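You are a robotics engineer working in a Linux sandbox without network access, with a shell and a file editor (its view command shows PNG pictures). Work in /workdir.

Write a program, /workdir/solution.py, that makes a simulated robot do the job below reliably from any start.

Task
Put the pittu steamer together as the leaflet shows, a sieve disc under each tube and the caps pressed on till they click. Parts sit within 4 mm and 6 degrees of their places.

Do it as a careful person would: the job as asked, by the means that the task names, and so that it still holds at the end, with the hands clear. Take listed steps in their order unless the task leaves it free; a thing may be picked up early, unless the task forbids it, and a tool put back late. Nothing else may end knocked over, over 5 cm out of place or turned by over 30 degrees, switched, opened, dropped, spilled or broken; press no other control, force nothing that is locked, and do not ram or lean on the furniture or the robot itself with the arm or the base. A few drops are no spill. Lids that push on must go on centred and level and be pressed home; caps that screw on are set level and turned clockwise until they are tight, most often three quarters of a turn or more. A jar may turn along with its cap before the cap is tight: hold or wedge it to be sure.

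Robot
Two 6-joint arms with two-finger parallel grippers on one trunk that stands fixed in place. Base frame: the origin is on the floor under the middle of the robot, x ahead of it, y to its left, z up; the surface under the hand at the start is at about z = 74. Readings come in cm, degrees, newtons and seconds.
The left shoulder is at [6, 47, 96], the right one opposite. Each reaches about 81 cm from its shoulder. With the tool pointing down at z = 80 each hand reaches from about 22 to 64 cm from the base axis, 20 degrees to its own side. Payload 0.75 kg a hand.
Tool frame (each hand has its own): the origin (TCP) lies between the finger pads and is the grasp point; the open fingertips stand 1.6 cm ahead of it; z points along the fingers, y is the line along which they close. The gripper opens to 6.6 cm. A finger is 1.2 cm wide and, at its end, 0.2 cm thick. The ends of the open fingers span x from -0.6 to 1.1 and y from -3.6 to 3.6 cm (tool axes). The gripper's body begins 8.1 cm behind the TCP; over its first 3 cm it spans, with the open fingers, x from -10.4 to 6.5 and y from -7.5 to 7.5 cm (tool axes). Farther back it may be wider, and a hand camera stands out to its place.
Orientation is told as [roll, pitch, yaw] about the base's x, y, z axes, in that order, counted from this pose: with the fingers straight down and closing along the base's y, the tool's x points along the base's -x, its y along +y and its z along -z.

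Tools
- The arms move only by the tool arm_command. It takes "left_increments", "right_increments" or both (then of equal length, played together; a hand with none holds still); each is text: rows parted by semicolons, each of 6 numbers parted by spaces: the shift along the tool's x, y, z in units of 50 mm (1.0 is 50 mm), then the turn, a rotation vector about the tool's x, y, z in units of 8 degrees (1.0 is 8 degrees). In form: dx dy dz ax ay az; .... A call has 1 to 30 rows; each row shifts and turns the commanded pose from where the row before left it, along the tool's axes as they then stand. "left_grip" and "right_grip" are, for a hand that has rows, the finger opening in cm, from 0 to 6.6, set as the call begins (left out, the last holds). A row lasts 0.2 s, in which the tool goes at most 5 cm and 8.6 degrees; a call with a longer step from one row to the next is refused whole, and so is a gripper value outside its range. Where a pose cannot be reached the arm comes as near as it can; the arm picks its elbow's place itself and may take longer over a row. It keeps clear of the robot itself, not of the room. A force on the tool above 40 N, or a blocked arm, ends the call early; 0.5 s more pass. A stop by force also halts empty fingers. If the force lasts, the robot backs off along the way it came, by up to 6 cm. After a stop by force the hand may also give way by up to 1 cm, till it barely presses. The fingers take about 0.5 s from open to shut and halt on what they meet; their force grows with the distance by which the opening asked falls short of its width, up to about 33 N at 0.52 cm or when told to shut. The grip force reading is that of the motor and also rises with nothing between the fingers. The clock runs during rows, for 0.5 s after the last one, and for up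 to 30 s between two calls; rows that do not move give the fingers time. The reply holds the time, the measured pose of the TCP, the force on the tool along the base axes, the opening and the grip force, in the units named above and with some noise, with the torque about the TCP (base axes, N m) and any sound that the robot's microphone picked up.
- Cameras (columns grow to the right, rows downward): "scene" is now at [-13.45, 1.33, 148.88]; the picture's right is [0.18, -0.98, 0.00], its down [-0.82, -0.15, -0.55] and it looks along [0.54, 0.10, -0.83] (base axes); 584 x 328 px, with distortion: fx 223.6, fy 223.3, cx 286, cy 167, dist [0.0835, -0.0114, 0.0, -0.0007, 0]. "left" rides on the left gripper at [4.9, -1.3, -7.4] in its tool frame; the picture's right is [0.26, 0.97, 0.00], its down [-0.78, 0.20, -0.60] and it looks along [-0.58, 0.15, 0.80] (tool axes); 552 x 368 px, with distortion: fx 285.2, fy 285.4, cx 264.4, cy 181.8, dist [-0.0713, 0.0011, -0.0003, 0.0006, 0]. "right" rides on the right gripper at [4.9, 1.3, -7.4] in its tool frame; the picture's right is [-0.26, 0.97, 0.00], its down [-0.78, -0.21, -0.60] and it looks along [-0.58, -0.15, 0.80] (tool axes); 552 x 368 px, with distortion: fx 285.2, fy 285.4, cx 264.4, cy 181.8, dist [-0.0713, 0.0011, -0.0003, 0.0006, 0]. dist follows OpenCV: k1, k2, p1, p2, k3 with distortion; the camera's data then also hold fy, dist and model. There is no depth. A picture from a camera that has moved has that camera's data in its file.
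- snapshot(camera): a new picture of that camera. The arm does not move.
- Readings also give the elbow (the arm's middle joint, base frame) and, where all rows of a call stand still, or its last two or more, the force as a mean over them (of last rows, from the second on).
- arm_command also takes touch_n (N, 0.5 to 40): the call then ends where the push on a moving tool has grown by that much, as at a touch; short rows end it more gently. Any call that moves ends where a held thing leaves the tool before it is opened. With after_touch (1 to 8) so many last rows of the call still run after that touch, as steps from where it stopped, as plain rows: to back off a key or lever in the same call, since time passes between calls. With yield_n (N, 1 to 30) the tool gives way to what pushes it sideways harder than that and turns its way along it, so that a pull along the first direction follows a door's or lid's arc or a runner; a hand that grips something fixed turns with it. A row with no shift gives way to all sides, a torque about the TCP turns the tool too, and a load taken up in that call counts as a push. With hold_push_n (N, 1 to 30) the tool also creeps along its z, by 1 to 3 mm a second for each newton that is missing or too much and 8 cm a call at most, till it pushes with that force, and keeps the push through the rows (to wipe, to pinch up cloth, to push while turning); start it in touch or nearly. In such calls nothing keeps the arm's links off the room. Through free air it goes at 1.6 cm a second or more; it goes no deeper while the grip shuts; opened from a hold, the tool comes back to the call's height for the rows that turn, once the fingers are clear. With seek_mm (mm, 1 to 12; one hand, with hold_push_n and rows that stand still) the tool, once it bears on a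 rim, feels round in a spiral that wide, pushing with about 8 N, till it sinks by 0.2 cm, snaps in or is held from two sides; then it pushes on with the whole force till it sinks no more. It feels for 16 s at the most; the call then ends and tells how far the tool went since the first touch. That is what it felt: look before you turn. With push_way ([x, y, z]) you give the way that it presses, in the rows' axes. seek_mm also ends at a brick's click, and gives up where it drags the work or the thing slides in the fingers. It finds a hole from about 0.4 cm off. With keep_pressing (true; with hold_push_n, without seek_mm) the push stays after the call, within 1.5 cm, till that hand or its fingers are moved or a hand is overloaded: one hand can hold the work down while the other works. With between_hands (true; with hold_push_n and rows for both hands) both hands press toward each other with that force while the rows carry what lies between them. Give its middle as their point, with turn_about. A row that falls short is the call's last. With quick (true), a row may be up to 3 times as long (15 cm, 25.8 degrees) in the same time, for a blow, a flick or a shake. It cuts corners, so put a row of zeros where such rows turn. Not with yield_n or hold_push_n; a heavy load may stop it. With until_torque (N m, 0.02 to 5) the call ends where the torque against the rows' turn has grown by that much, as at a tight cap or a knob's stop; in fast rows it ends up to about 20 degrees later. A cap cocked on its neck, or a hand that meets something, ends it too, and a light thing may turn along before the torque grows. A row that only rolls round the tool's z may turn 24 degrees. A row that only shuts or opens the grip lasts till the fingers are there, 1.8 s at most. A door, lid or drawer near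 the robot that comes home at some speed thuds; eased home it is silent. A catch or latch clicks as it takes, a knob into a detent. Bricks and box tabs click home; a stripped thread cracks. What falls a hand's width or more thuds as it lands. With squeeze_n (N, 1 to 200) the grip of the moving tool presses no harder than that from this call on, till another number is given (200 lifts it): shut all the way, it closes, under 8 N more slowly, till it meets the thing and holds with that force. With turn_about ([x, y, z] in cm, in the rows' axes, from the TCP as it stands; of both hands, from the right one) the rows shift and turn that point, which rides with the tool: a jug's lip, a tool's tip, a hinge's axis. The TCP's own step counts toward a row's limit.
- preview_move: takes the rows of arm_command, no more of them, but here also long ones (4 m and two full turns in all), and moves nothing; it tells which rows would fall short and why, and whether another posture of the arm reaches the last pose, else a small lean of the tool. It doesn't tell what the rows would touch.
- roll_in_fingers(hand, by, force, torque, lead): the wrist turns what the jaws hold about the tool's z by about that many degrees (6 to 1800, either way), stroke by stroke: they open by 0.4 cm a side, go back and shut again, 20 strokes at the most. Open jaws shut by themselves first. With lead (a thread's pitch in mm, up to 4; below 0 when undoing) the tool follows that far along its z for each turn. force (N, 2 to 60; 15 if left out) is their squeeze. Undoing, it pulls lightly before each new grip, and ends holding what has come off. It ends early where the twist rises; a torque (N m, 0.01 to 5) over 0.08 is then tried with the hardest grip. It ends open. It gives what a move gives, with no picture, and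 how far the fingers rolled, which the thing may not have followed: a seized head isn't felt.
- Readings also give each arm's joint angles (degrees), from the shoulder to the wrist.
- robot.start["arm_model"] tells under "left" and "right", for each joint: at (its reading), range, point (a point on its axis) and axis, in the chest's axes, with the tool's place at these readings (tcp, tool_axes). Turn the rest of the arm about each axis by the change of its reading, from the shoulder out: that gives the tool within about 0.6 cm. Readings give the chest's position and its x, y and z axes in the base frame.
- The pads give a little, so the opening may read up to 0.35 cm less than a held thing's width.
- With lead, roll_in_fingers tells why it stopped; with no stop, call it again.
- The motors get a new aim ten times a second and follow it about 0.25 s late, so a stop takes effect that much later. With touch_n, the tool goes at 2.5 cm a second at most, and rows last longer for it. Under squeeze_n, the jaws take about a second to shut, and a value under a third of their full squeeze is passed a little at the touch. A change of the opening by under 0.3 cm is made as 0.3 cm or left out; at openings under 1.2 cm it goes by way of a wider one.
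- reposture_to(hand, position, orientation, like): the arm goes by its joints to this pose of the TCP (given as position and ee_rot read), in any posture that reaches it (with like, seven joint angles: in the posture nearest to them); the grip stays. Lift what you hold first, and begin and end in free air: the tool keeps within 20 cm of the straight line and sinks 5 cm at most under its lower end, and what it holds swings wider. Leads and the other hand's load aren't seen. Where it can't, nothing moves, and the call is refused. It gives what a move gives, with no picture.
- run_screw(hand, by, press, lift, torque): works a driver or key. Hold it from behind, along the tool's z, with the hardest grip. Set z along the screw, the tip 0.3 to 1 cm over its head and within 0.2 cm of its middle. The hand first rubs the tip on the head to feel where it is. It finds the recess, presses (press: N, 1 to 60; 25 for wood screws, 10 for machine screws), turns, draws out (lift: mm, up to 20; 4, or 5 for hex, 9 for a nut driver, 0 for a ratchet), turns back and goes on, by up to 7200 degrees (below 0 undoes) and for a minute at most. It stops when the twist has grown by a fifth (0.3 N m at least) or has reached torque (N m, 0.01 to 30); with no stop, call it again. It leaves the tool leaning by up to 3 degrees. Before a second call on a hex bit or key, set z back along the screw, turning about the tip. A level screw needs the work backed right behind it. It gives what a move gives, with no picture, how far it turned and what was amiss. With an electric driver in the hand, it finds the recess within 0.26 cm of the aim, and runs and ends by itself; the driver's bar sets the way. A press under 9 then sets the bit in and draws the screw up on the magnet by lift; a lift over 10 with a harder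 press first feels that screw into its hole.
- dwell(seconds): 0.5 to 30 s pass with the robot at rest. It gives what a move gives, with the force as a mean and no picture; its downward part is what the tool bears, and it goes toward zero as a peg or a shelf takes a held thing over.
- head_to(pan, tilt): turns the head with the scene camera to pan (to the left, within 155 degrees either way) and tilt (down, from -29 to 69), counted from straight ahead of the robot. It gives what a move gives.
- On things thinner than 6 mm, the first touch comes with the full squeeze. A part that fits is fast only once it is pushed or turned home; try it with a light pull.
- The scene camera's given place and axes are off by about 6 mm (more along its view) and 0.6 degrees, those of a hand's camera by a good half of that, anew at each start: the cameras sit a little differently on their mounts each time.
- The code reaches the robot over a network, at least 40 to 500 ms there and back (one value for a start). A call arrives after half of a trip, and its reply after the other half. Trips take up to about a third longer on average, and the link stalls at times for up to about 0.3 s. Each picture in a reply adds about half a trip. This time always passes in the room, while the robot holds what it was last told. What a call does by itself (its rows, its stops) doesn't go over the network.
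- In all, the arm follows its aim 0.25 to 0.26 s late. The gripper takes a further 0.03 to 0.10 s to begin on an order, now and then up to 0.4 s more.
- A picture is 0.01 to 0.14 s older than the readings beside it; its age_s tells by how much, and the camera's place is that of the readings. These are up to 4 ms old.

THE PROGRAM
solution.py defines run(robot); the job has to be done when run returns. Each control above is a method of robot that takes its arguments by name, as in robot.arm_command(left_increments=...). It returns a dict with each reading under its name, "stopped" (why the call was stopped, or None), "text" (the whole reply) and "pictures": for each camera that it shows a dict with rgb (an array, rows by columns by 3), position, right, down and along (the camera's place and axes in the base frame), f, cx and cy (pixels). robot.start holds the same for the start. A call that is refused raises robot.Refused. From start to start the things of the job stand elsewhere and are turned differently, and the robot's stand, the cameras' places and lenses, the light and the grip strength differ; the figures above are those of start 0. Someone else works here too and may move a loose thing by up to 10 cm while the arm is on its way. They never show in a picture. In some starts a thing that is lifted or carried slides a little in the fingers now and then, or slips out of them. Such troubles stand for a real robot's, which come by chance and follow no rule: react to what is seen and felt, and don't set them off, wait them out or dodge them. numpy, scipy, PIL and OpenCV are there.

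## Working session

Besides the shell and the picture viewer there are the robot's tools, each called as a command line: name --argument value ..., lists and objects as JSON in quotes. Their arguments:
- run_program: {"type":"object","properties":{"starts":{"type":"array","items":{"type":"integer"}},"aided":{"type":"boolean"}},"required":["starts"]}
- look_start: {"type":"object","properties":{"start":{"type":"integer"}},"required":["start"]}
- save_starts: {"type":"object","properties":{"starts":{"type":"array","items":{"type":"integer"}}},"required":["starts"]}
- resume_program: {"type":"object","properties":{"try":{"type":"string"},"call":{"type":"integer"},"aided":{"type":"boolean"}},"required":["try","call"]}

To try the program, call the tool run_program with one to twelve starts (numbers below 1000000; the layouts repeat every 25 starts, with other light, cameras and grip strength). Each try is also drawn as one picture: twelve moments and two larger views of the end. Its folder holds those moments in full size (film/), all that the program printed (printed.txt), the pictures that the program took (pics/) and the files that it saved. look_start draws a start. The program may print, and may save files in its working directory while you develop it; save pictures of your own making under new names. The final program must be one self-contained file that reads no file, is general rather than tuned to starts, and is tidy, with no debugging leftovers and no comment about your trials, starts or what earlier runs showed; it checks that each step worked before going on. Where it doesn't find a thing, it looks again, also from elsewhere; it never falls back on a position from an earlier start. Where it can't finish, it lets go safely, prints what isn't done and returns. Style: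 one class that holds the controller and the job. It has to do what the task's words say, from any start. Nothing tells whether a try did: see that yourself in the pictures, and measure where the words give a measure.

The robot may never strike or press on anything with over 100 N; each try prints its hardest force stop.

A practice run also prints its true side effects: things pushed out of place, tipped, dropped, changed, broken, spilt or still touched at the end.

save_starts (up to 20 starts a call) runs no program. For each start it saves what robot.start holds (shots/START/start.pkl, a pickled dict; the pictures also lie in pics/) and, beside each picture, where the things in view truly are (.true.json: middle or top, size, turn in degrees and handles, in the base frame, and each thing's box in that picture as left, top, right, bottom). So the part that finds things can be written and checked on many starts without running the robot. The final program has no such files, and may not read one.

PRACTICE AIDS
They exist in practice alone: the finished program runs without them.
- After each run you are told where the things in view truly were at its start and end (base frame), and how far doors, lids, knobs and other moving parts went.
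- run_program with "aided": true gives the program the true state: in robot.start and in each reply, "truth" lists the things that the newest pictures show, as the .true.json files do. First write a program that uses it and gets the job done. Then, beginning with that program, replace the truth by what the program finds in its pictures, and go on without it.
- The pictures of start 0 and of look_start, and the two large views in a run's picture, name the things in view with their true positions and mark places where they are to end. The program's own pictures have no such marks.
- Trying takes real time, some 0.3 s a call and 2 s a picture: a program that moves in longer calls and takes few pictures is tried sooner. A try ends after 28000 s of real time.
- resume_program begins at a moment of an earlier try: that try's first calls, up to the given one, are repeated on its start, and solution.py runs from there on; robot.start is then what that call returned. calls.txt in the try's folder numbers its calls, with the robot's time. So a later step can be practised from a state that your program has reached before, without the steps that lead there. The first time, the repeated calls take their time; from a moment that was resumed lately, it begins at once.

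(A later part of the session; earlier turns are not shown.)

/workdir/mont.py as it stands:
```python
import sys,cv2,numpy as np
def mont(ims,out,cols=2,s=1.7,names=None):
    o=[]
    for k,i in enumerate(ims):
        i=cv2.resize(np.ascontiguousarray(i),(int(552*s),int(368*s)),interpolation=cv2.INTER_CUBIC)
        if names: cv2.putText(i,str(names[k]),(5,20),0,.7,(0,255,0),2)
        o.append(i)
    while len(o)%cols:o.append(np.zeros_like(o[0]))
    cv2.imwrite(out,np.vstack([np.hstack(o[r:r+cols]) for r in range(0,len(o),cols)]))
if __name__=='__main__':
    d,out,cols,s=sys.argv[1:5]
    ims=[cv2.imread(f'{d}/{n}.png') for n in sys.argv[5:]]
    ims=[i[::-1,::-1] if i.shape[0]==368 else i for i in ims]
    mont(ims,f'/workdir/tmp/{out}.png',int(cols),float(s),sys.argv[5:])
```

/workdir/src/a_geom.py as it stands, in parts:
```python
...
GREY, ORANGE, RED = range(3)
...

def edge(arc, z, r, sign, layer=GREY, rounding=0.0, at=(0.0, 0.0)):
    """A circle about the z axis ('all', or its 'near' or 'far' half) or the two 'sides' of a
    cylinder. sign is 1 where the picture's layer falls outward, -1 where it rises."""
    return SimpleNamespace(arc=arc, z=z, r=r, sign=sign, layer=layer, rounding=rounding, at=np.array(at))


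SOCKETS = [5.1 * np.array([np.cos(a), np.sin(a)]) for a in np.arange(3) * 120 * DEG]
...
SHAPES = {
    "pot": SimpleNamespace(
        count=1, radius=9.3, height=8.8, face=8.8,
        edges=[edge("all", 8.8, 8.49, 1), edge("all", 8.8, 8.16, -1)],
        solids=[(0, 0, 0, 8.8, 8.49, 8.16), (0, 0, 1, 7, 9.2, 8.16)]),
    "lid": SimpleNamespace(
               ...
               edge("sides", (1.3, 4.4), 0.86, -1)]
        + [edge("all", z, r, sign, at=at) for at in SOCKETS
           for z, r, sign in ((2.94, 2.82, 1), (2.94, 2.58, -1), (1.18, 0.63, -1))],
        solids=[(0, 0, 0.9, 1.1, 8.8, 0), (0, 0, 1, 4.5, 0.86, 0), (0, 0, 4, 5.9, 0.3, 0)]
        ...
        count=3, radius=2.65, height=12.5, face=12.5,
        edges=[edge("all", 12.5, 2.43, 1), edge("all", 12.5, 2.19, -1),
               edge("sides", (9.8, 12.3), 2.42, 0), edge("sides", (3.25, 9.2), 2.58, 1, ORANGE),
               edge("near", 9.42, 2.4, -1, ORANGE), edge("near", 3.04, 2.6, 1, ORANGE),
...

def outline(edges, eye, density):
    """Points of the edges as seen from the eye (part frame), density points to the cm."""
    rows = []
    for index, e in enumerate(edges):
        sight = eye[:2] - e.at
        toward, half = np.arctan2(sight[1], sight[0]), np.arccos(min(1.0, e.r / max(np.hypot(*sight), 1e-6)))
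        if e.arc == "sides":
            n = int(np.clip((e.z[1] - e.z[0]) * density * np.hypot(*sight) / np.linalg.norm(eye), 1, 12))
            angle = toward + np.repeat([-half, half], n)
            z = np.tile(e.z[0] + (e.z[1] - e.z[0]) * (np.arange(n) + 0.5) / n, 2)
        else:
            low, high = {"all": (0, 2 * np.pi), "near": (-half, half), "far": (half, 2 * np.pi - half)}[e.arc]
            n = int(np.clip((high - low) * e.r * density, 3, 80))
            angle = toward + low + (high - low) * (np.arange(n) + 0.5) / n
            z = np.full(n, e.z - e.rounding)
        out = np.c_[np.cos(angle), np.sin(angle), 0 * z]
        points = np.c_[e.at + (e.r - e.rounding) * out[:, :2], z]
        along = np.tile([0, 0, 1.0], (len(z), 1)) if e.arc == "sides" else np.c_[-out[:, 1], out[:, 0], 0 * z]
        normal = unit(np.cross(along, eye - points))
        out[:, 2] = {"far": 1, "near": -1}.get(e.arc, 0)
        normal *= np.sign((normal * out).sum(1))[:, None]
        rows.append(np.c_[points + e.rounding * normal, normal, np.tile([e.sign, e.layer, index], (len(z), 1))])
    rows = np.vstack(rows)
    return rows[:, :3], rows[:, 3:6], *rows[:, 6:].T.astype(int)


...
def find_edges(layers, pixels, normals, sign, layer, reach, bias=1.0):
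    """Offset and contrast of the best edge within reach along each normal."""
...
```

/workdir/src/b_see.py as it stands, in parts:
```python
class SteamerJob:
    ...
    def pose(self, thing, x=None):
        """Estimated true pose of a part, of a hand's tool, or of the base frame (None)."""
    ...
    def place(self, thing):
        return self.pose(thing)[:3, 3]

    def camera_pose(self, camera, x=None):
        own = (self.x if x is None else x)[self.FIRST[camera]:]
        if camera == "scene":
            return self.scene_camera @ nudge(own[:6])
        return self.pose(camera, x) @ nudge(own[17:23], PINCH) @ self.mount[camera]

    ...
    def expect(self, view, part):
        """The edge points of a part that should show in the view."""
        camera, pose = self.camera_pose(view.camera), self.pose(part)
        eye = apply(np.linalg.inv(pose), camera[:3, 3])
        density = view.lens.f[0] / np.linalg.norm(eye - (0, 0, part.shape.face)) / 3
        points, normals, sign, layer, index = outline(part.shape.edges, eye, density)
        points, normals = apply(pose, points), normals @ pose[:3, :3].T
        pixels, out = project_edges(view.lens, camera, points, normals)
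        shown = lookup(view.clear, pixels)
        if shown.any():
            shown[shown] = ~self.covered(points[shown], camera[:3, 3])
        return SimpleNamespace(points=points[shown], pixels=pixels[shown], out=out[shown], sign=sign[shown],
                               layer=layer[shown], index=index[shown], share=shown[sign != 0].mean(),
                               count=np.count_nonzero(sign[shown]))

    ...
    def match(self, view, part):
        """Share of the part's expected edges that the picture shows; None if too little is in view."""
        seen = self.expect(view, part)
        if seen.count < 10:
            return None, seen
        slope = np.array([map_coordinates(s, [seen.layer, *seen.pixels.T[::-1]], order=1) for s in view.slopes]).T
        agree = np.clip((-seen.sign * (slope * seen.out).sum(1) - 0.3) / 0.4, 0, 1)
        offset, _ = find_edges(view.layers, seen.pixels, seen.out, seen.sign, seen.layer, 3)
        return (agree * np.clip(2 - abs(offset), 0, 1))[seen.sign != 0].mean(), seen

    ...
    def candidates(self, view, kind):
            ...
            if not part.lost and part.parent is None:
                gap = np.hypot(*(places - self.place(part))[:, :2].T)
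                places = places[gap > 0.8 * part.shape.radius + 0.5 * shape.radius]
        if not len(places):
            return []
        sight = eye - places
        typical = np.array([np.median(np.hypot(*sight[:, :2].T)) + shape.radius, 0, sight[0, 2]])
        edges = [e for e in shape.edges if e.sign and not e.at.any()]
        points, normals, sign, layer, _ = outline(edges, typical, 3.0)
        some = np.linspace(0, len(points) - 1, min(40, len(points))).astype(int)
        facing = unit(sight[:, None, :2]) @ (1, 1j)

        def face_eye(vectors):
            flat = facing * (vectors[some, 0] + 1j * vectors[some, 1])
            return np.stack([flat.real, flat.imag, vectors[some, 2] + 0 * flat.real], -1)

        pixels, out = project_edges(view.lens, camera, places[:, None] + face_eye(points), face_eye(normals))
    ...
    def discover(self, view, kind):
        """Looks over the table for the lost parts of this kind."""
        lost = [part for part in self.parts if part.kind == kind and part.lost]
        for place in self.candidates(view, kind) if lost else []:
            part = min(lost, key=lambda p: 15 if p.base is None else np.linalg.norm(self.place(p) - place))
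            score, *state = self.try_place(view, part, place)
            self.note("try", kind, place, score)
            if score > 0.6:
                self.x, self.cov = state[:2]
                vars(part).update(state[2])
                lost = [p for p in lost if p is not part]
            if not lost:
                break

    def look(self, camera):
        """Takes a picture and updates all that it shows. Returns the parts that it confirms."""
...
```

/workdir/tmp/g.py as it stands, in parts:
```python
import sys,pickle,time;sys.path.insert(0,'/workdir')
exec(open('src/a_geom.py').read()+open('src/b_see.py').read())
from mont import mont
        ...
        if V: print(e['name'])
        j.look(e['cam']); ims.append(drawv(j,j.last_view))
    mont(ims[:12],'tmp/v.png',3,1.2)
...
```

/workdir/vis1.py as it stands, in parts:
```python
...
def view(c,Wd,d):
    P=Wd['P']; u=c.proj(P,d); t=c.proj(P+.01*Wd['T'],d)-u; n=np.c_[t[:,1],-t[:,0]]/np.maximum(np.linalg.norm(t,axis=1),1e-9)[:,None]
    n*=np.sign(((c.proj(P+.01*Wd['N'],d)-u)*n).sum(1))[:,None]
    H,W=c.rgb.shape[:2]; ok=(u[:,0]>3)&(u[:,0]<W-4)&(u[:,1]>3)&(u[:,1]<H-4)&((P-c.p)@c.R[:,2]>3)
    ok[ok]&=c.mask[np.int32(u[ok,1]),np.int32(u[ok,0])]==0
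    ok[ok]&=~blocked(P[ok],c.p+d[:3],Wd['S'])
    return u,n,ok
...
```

```bash
cd /workdir; python3 - <<'E'
import re
s=open('src/a_geom.py').read()
s=s.replace('''def edge(arc, z, r, sign, layer=GREY, rounding=0.0, at=(0.0, 0.0)):
    """A circle about the z axis ('all', or its 'near' or 'far' half) or the two 'sides' of a
    cylinder. sign is 1 where the picture's layer falls outward, -1 where it rises."""
    return SimpleNamespace(arc=arc, z=z, r=r, sign=sign, layer=layer, rounding=rounding, at=np.array(at))
''','''def edge(arc, z, r, sign, layer=GREY, rounding=0.0, at=(0.0, 0.0), thin=0.0):
    """A circle about the z axis ('all', or its 'near' or 'far' half) or the two 'sides' of a
    cylinder. sign is 1 where the picture's layer falls outward, -1 where it rises."""
    return SimpleNamespace(arc=arc, z=z, r=r, sign=sign, layer=layer, rounding=rounding, at=np.array(at), thin=thin)


def rim(z, outer, inner, at=(0.0, 0.0)):
    """The two edges of a thin bright rim."""
    return [edge("all", z, (outer + inner) / 2, sign, at=at, thin=(outer - inner) / 2) for sign in (1, -1)]
''')
s=s.replace('edges=[edge("all", 8.8, 8.49, 1), edge("all", 8.8, 8.16, -1)],','edges=rim(8.8, 8.47, 8.18),')
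s=s.replace('''        + [edge("all", z, r, sign, at=at) for at in SOCKETS
           for z, r, sign in ((2.94, 2.82, 1), (2.94, 2.58, -1), (1.18, 0.63, -1))],''','''        + [e for at in SOCKETS for e in rim(2.94, 2.8, 2.6, at) + [edge("all", 1.18, 0.63, -1, at=at)]],''')
s=s.replace('''edges=[edge("all", 12.5, 2.43, 1), edge("all", 12.5, 2.19, -1),
''','''edges=[*rim(12.5, 2.41, 2.21),
''')
s=s.replace('''def outline(edges, eye, density):
    """Points of the edges as seen from the eye (part frame), density points to the cm."""
    rows = []
''','''def outline(edges, eye, scale):
    """Points of the edges as seen from the eye (part frame) at scale pixels to the cm."""
    rows, density = [], scale / 3
''')
s=s.replace('''        rows.append(np.c_[points + e.rounding * normal, normal,''','''        if e.thin:  # blur pushes the two edges of a thin rim apart
            points += e.sign * normal * np.cbrt((e.thin * (normal * out).sum(1)) ** 3 + (1.3 / scale) ** 3)[:, None]
        rows.append(np.c_[points + e.rounding * normal, normal,''')
open('src/a_geom.py','w').write(s)
s=open('src/b_see.py').read()
s=s.replace('''        density = view.lens.f[0] / np.linalg.norm(eye - (0, 0, part.shape.face)) / 3
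        points, normals, sign, layer, index = outline(part.shape.edges, eye, density)''','''        scale = view.lens.f[0] / np.linalg.norm(eye - (0, 0, part.shape.face))
        points, normals, sign, layer, index = outline(part.shape.edges, eye, scale)''')
s=s.replace("outline(edges, typical, 3.0)","outline(edges, typical, view.lens.f[0] / np.linalg.norm(typical))")
s=s.replace("if score > 0.6:","if score > (0.8 if kind in ('valve','disc','cap') else 0.55):")
s=s.replace('''        return (agree * np.clip(2 - abs(offset), 0, 1))[seen.sign != 0].mean(), seen''','''        seen.hit, seen.offset, seen.agree = agree * np.clip(2 - abs(offset), 0, 1), offset, agree
        return seen.hit[seen.sign != 0].mean(), seen''')
open('src/b_see.py','w').write(s)
s=open('tmp/g.py').read()
s=s.replace("j.look(e['cam']); ims","""sh=j.look(e['cam'])
        for p in sh:
            m,q=j.match(j.last_view,p)
            if m is None: continue
            _,con=find_edges(j.last_view.layers,q.pixels,q.out,q.sign,q.layer,3)
            eye=j.camera_pose(e['cam'])[:3,3]; near=((q.points-j.pose(p)[:3,3]-np.c_[np.array([p.shape.edges[i].at for i in q.index]),0*q.index]@j.pose(p)[:3,:3].T)[:,:2]@(eye-j.place(p))[:2])>0
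            for i,nr,h,o,c in zip(q.index,near,q.hit,q.offset,con): ST.setdefault((p.kind,i if i<4 or p.kind!='lid' else 4+(i-4)%3,int(nr)),[]).append((h,o,c))
        ims""")
s=s.replace("V='-v'","ST={};V='-v'")
s+='''
for k in sorted(ST):
    a=np.array(ST[k]); e=SHAPES[k[0]].edges[k[1]]; g=a[:,2]>.04
    print(k[0],k[1],'near' if k[2] else 'far',e.arc,e.z,round(e.r,2),e.sign,e.layer,'n',len(a),'hit %.2f con %.2f off %.2f mad %.2f'%(a[:,0].mean(),np.median(a[:,2]),np.median(a[g,1]) if g.any() else 0,np.median(abs(a[g,1]-np.median(a[g,1]))) if g.any() else 0))
'''
open('tmp/g.py','w').write(s)
E
python3 tmp/g.py 1 5 17 22 31 11 19 13
```

```text
1 time 7 pot[ 0.77 -0.01] lid[ 0.75 -0.04] valve[0.87 0.  ] disc[0.79 0.05] disc[ 0.74 -0.  ] disc[0.7 0. ] tube[0.67 0.13] tube[0.69 0.05] tube[0.73 0.03] cap[0.85 0.06] cap[0.83 0.03] cap[ 0.75 -0.01]
   true [('pot', 0.75), ('lid', 0.6), ('valve', 0.93), ('disc', 1.0), ('disc', 1.0), ('disc', 0.95), ('tube', 0.72), ('tube', 0.73), ('tube', 0.68), ('cap', 1.0), ('cap', 0.93), ('cap', 0.97)] 
   false [(0.51, 'cap'), (0.48, 'cap'), (0.43, 'cap'), (0.43, 'cap'), (0.42, 'cap'), (0.4, 'cap'), (0.38, 'cap'), (0.33, 'cap')] 
   lowfit [(0.41, 'tube', 0.2), (0.57, 'tube', 1.0), (0.6, 'tube', 0.4), (0.61, 'pot', 0.2), (0.64, 'tube', 1.0), (0.65, 'tube', 0.9), (0.7, 'lid', 0.8), (0.7, 'tube', 0.4)]
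   off [ 0.49  0.09 -0.01 -2.12 -1.28 -1.74] [ 0.4  -0.25 -0.14] [ 0.54  0.43 -0.2  -1.61 -0.31  2.16] [ 0.62  0.27 -0.07]
5 time 7 pot[ 0.63 -0.29] lid[ 0.63 -0.29] valve[ 0.61 -0.1 ] disc[ 0.61 -0.34] disc[ 0.6  -0.29] disc[ 0.6  -0.27] tube[ 0.65 -0.3 ] tube[ 0.6  -0.26] tube[ 0.65 -0.23] cap[ 0.64 -0.28] cap[ 0.62 -0.25] cap[ 0.66 -0.26]
   true [('pot', 0.75), ('lid', 0.68), ('valve', 0.0), ('disc', 0.49), ('tube', 0.77), ('tube', 0.72), ('cap', 0.92), ('cap', 0.85), ('disc', 0.95), ('disc', 1.0), ('tube', 0.86), ('cap', 0.97), ('disc', 1.0), ('valve', 1.0)] 
   false [(0.77, 'cap'), (0.72, 'valve'), (0.72, 'valve'), (0.71, 'valve'), (0.69, 'disc'), (0.66, 'disc'), (0.64, 'valve'), (0.63, 'valve')] 
   lowfit [(0.52, 'tube', 0.1), (0.62, 'tube', 1.0), (0.68, 'tube', 0.3), (0.75, 'tube', 1.0), (0.76, 'tube', 0.4), (0.77, 'lid', 0.9), (0.77, 'tube', 1.0), (0.79, 'lid', 0.5)]
   off [ 0.51  0.25 -0.13 -1.6   0.35 -0.43] [ 0.71 -0.33  0.04] [ 1.48  0.3  -0.14 -4.79 -0.68 -3.38] [ 0.43  0.16 -0.07]
17 time 6 pot[ 0.49 -0.05] lid[0.55 0.06] valve[0.51 0.  ] disc[0.5  0.01] disc[0.44 0.06] disc[0.43 0.02] tube[0.49 0.01] tube[0.42 0.03] tube[0.37 0.03] cap[0.53 0.01] cap[ 0.45 -0.01] cap[ 0.41 -0.03]
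   true [('pot', 0.73), ('lid', 0.77), ('valve', 1.0), ('disc', 1.0), ('tube', 0.88), ('tube', 0.8), ('tube', 0.75), ('cap', 0.88), ('cap', 0.86), ('disc', 1.0), ('disc', 1.0), ('cap', 0.96)] 
   false [(0.69, 'disc'), (0.59, 'disc'), (0.59, 'disc'), (0.56, 'disc'), (0.53, 'disc'), (0.49, 'disc'), (0.46, 'cap'), (0.44, 'cap')] 
   lowfit [(0.2, 'tube', 0.2), (0.21, 'tube', 0.1), (0.44, 'tube', 0.1), (0.62, 'tube', 1.0), (0.64, 'tube', 0.1), (0.64, 'tube', 0.5), (0.64, 'tube', 0.5), (0.64, 'tube', 1.0)]
   off [-0.82  0.26 -0.33  2.48  1.4   0.49] [ 0.79  0.32 -0.03] [-1.38 -0.28  0.75  3.34  2.41  0.81] [ 1.33 -0.02  0.15]
22 time 7 pot[-0.16 -0.93] lid[-0.1 -0.9] valve[-0.08 -0.85] disc[-0.15 -0.82] disc[-0.28 -0.81] disc[-0.37 -0.73] tube[-0.29 -0.87] tube[-0.42 -0.82] tube[-0.2  -0.94] cap[-0.27 -1.01] cap[-0.33 -0.75] cap[-0.3  -0.81]
   true [('pot', 0.82), ('lid', 0.76), ('valve', 0.93), ('tube', 0.78), ('tube', 0.64), ('tube', 0.59), ('cap', 0.85), ('disc', 1.0), ('disc', 1.0), ('disc', 1.0), ('cap', 0.93), ('cap', 0.95)] 
   false [(0.63, 'disc'), (0.58, 'disc'), (0.56, 'disc'), (0.48, 'cap'), (0.47, 'cap'), (0.45, 'cap'), (0.45, 'cap'), (0.42, 'disc')] 
   lowfit [(0.6, 'tube', 1.0), (0.64, 'tube', 1.0), (0.64, 'tube', 1.0), (0.65, 'tube', 1.0), (0.67, 'tube', 0.3), (0.67, 'tube', 0.5), (0.67, 'tube', 1.0), (0.68, 'tube', 1.0)]
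   off [ 1.02  0.06  0.34 -2.36  0.74 -0.12] [ 0.44 -0.77  0.06] [-0.54 -0.52  0.43  0.86 -0.35 -2.27] [-0.5  -0.49 -0.19]
31 time 7 pot[-0.06  0.33] lid[0.06 0.3 ] valve[-0.03  0.35] disc[0.03 0.42] disc[-0.11  0.41] disc[-0.16  0.4 ] tube[-0.05  0.34] tube[-0.05  0.37] tube[-0.19  0.37] cap[-0.04  0.27] cap[-0.14  0.34] cap[-0.11  0.39]
   true [('pot', 0.73), ('lid', 0.66), ('valve', 1.0), ('disc', 1.0), ('tube', 0.72), ('cap', 0.88), ('disc', 1.0), ('disc', 0.95), ('tube', 0.92), ('tube', 0.81), ('cap', 0.92), ('cap', 0.91)] 
   false [(0.66, 'disc'), (0.64, 'disc'), (0.57, 'disc'), (0.5, 'disc'), (0.5, 'disc'), (0.47, 'cap'), (0.46, 'cap'), (0.44, 'pot')] 
   lowfit [(0.32, 'tube', 0.1), (0.5, 'pot', 0.2), (0.53, 'tube', 1.0), (0.53, 'tube', 1.0), (0.67, 'tube', 1.0), (0.69, 'tube', 0.8), (0.69, 'tube', 1.0), (0.71, 'tube', 1.0)]
   off [ 1.17  0.12 -0.13 -3.46 -1.12  3.41] [-0.39  0.1  -0.07] [-0.87 -0.52  0.74  2.49  0.45 -0.24] [0.29 0.28 0.03]
11 time 7 pot[0.59 0.9 ] lid[0.2  0.96] valve[0.38 0.62] disc[0.55 0.61] disc[1.19 1.18] disc[0.67 1.21] tube[0.86 1.08] tube[0.98 1.19] tube[1.14 1.34] cap[1.03 0.84] cap[1.1  0.73] cap[1.17 0.96]
   true [('pot', 0.8), ('lid', 0.62), ('valve', 0.97), ('disc', 0.0), ('tube', 0.84), ('tube', 0.86), ('disc', 1.0), ('disc', 1.0), ('cap', 0.92), ('cap', 0.96), ('cap', 0.9), ('disc', 0.92)] 
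   false [(0.66, 'disc'), (0.6, 'disc'), (0.6, 'disc'), (0.59, 'tube'), (0.58, 'disc'), (0.58, 'disc'), (0.57, 'disc'), (0.55, 'disc')] 
   lowfit [(0.39, 'tube', 0.2), (0.47, 'pot', 0.2), (0.57, 'tube', 0.4), (0.61, 'tube', 0.3), (0.61, 'tube', 0.4), (0.61, 'tube', 0.8), (0.61, 'tube', 1.0), (0.62, 'tube', 0.3)]
   off [-1.24  0.05  0.06  0.29  1.52 -0.87] [0.35 0.22 0.03] [ 1.51  0.07  0.04 -1.58 -0.96 -3.89] [ 1.23  0.41 -0.16]
19 time 7 pot[-0.09  0.33] lid[-0.06  0.3 ] valve[-0.01  0.27] disc[-0.03  0.33] disc[0.02 0.32] disc[0.06 0.31] tube[-0.07  0.39] tube[-0.08  0.4 ] tube[-0.1   0.38] cap[0.03 0.38] cap[0.02 0.39] cap[-0.06  0.27]
   true [('pot', 0.86), ('lid', 0.72), ('valve', 1.0), ('disc', 1.0), ('disc', 1.0), ('tube', 0.79), ('tube', 0.73), ('tube', 0.81), ('cap', 0.95), ('cap', 0.8), ('disc', 1.0), ('cap', 0.92), ('cap', 1.0)] 
   false [(0.75, 'disc'), (0.67, 'cap'), (0.66, 'disc'), (0.64, 'cap'), (0.58, 'disc'), (0.56, 'disc'), (0.5, 'cap'), (0.47, 'cap')] 
   lowfit [(0.45, 'tube', 0.2), (0.59, 'tube', 1.0), (0.63, 'tube', 0.6), (0.63, 'tube', 1.0), (0.65, 'lid', 0.3), (0.66, 'pot', 0.2), (0.7, 'lid', 0.8), (0.7, 'tube', 1.0)]
   off [-0.9  -0.2  -0.    2.42 -0.58  0.52] [-0.18  0.35 -0.19] [-1.06 -0.12  0.17  3.32  1.4   0.73] [ 0.53  0.18 -0.03]
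13 time 7 pot[-0.06 -0.51] lid[ 0.04 -0.68] valve[ 0.04 -0.45] disc[-0.01 -0.44] disc[-0.07 -0.53] disc[-0.13 -0.63] tube[-0.1  -0.66] tube[-0.16 -0.53] tube[-0.12 -0.56] cap[-0.15 -0.52] cap[-0.06 -0.48] cap[-0.03 -0.52]
   true [('pot', 0.84), ('lid', 0.7), ('tube', 0.65), ('tube', 0.66), ('tube', 0.68), ('cap', 0.0), ('valve', 0.99), ('disc', 1.0), ('disc', 1.0), ('cap', 0.87), ('cap', 0.86), ('cap', 0.0), ('disc', 0.89), ('cap', 0.95)] 
   false [(0.64, 'disc'), (0.64, 'cap'), (0.6, 'disc'), (0.58, 'valve'), (0.57, 'disc'), (0.56, 'disc'), (0.52, 'disc'), (0.49, 'valve')] 
   lowfit [(0.5, 'tube', 0.2), (0.53, 'tube', 0.2), (0.56, 'pot', 0.2), (0.57, 'pot', 0.1), (0.59, 'tube', 1.0), (0.62, 'tube', 1.0), (0.64, 'tube', 1.0), (0.65, 'tube', 1.0)]
   off [ 0.46  0.14  0.17 -0.43 -0.87  0.2 ] [ 0.16 -0.39 -0.01] [ 0.05 -0.03 -0.21 -0.48 -1.01  0.87] [-0.51 -0.27 -0.28]
cap 0 far all 1.44 2.73 1 0 n 1883 hit 0.97 con 0.32 off 0.04 mad 0.14
cap 0 near all 1.44 2.73 1 0 n 1975 hit 0.99 con 0.52 off 0.05 mad 0.18
cap 1 near near 2.28 0.75 -1 0 n 494 hit 1.00 con 0.60 off -0.44 mad 0.17
cap 2 far far 3.4 0.75 -1 0 n 494 hit 0.95 con 0.34 off -0.05 mad 0.20
cap 2 near far 3.4 0.75 -1 0 n 2 hit 1.00 con 0.62 off 0.12 mad 0.39
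cap 3 near sides (2.28, 3.15) 0.75 -1 0 n 223 hit 1.00 con 0.42 off 0.09 mad 0.15
cap 4 near near 0 2.75 0 0 n 1775 hit 0.00 con 0.15 off -0.14 mad 0.33
cap 5 near sides (0.1, 1.34) 2.75 0 0 n 214 hit 0.00 con 0.43 off -0.42 mad 0.21
disc 0 far all 0.2 2.38 1 0 n 1574 hit 1.00 con 0.44 off 0.14 mad 0.11
disc 0 near all 0.2 2.38 1 0 n 1631 hit 1.00 con 0.47 off 0.13 mad 0.11
disc 1 near sides (0.4, 2.1) 0.59 0 0 n 258 hit 0.00 con 0.17 off 0.04 mad 0.38
disc 2 far far 2.4 0.59 0 0 n 384 hit 0.00 con 0.18 off -0.07 mad 0.68
lid 0 far all 1.07 8.81 1 0 n 1246 hit 0.99 con 0.38 off 0.11 mad 0.15
lid 0 near all 1.07 8.81 1 0 n 1538 hit 0.99 con 0.58 off 0.05 mad 0.17
lid 1 near near 1.19 0.86 -1 0 n 160 hit 0.96 con 0.56 off -0.46 mad 0.21
lid 2 far far 4.6 0.86 -1 0 n 161 hit 0.93 con 0.33 off 0.14 mad 0.23
lid 2 near far 4.6 0.86 -1 0 n 1 hit 1.00 con 0.59 off -0.39 mad 0.00
lid 3 near sides (1.3, 4.4) 0.86 -1 0 n 231 hit 0.97 con 0.40 off -0.12 mad 0.19
lid 4 far all 2.94 2.7 1 0 n 1783 hit 0.79 con 0.17 off -0.35 mad 0.28
lid 4 near all 2.94 2.7 1 0 n 1797 hit 0.58 con 0.11 off -0.55 mad 0.33
lid 5 far all 2.94 2.7 -1 0 n 1774 hit 0.93 con 0.23 off -0.15 mad 0.35
lid 5 near all 2.94 2.7 -1 0 n 1814 hit 0.67 con 0.14 off 0.29 mad 0.32
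lid 6 far all 1.18 0.63 -1 0 n 357 hit 0.92 con 0.43 off -0.07 mad 0.24
lid 6 near all 1.18 0.63 -1 0 n 364 hit 0.98 con 0.47 off -0.43 mad 0.22
pot 0 far all 8.8 8.32 1 0 n 1566 hit 0.95 con 0.39 off -0.04 mad 0.17
pot 0 near all 8.8 8.32 1 0 n 1851 hit 0.99 con 0.38 off -0.15 mad 0.17
pot 1 far all 8.8 8.32 -1 0 n 1576 hit 1.00 con 0.33 off -0.01 mad 0.17
pot 1 near all 8.8 8.32 -1 0 n 1865 hit 0.71 con 0.23 off 0.30 mad 0.20
tube 0 far all 12.5 2.31 1 0 n 1783 hit 0.60 con 0.16 off -0.09 mad 0.25
tube 0 near all 12.5 2.31 1 0 n 1913 hit 0.87 con 0.34 off 0.12 mad 0.23
tube 1 far all 12.5 2.31 -1 0 n 1792 hit 0.94 con 0.44 off 0.39 mad 0.28
tube 1 near all 12.5 2.31 -1 0 n 1929 hit 1.00 con 0.63 off 0.27 mad 0.22
tube 2 near sides (9.8, 12.3) 2.42 0 0 n 673 hit 0.00 con 0.26 off -0.05 mad 0.45
tube 3 near sides (3.25, 9.2) 2.58 1 1 n 1852 hit 0.48 con 0.09 off 0.29 mad 0.81
tube 4 near near 9.42 2.4 -1 1 n 1916 hit 0.81 con 0.19 off -0.61 mad 0.51
tube 5 near near 3.04 2.6 1 1 n 2131 hit 0.58 con 0.12 off 0.72 mad 0.77
tube 6 near near 0 2.42 0 0 n 1976 hit 0.00 con 0.08 off -0.29 mad 0.32
tube 7 near sides (0.2, 2.6) 2.42 0 0 n 639 hit 0.00 con 0.10 off 0.10 mad 0.61
valve 0 near near 1.42 1.1 1 2 n 131 hit 0.99 con 0.39 off 0.18 mad 0.20
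valve 1 far far 2.4 1.1 1 2 n 145 hit 0.98 con 0.31 off 0.39 mad 0.25
valve 2 near sides (1.42, 1.87) 1.1 1 2 n 42 hit 0.96 con 0.33 off 0.42 mad 0.22
```

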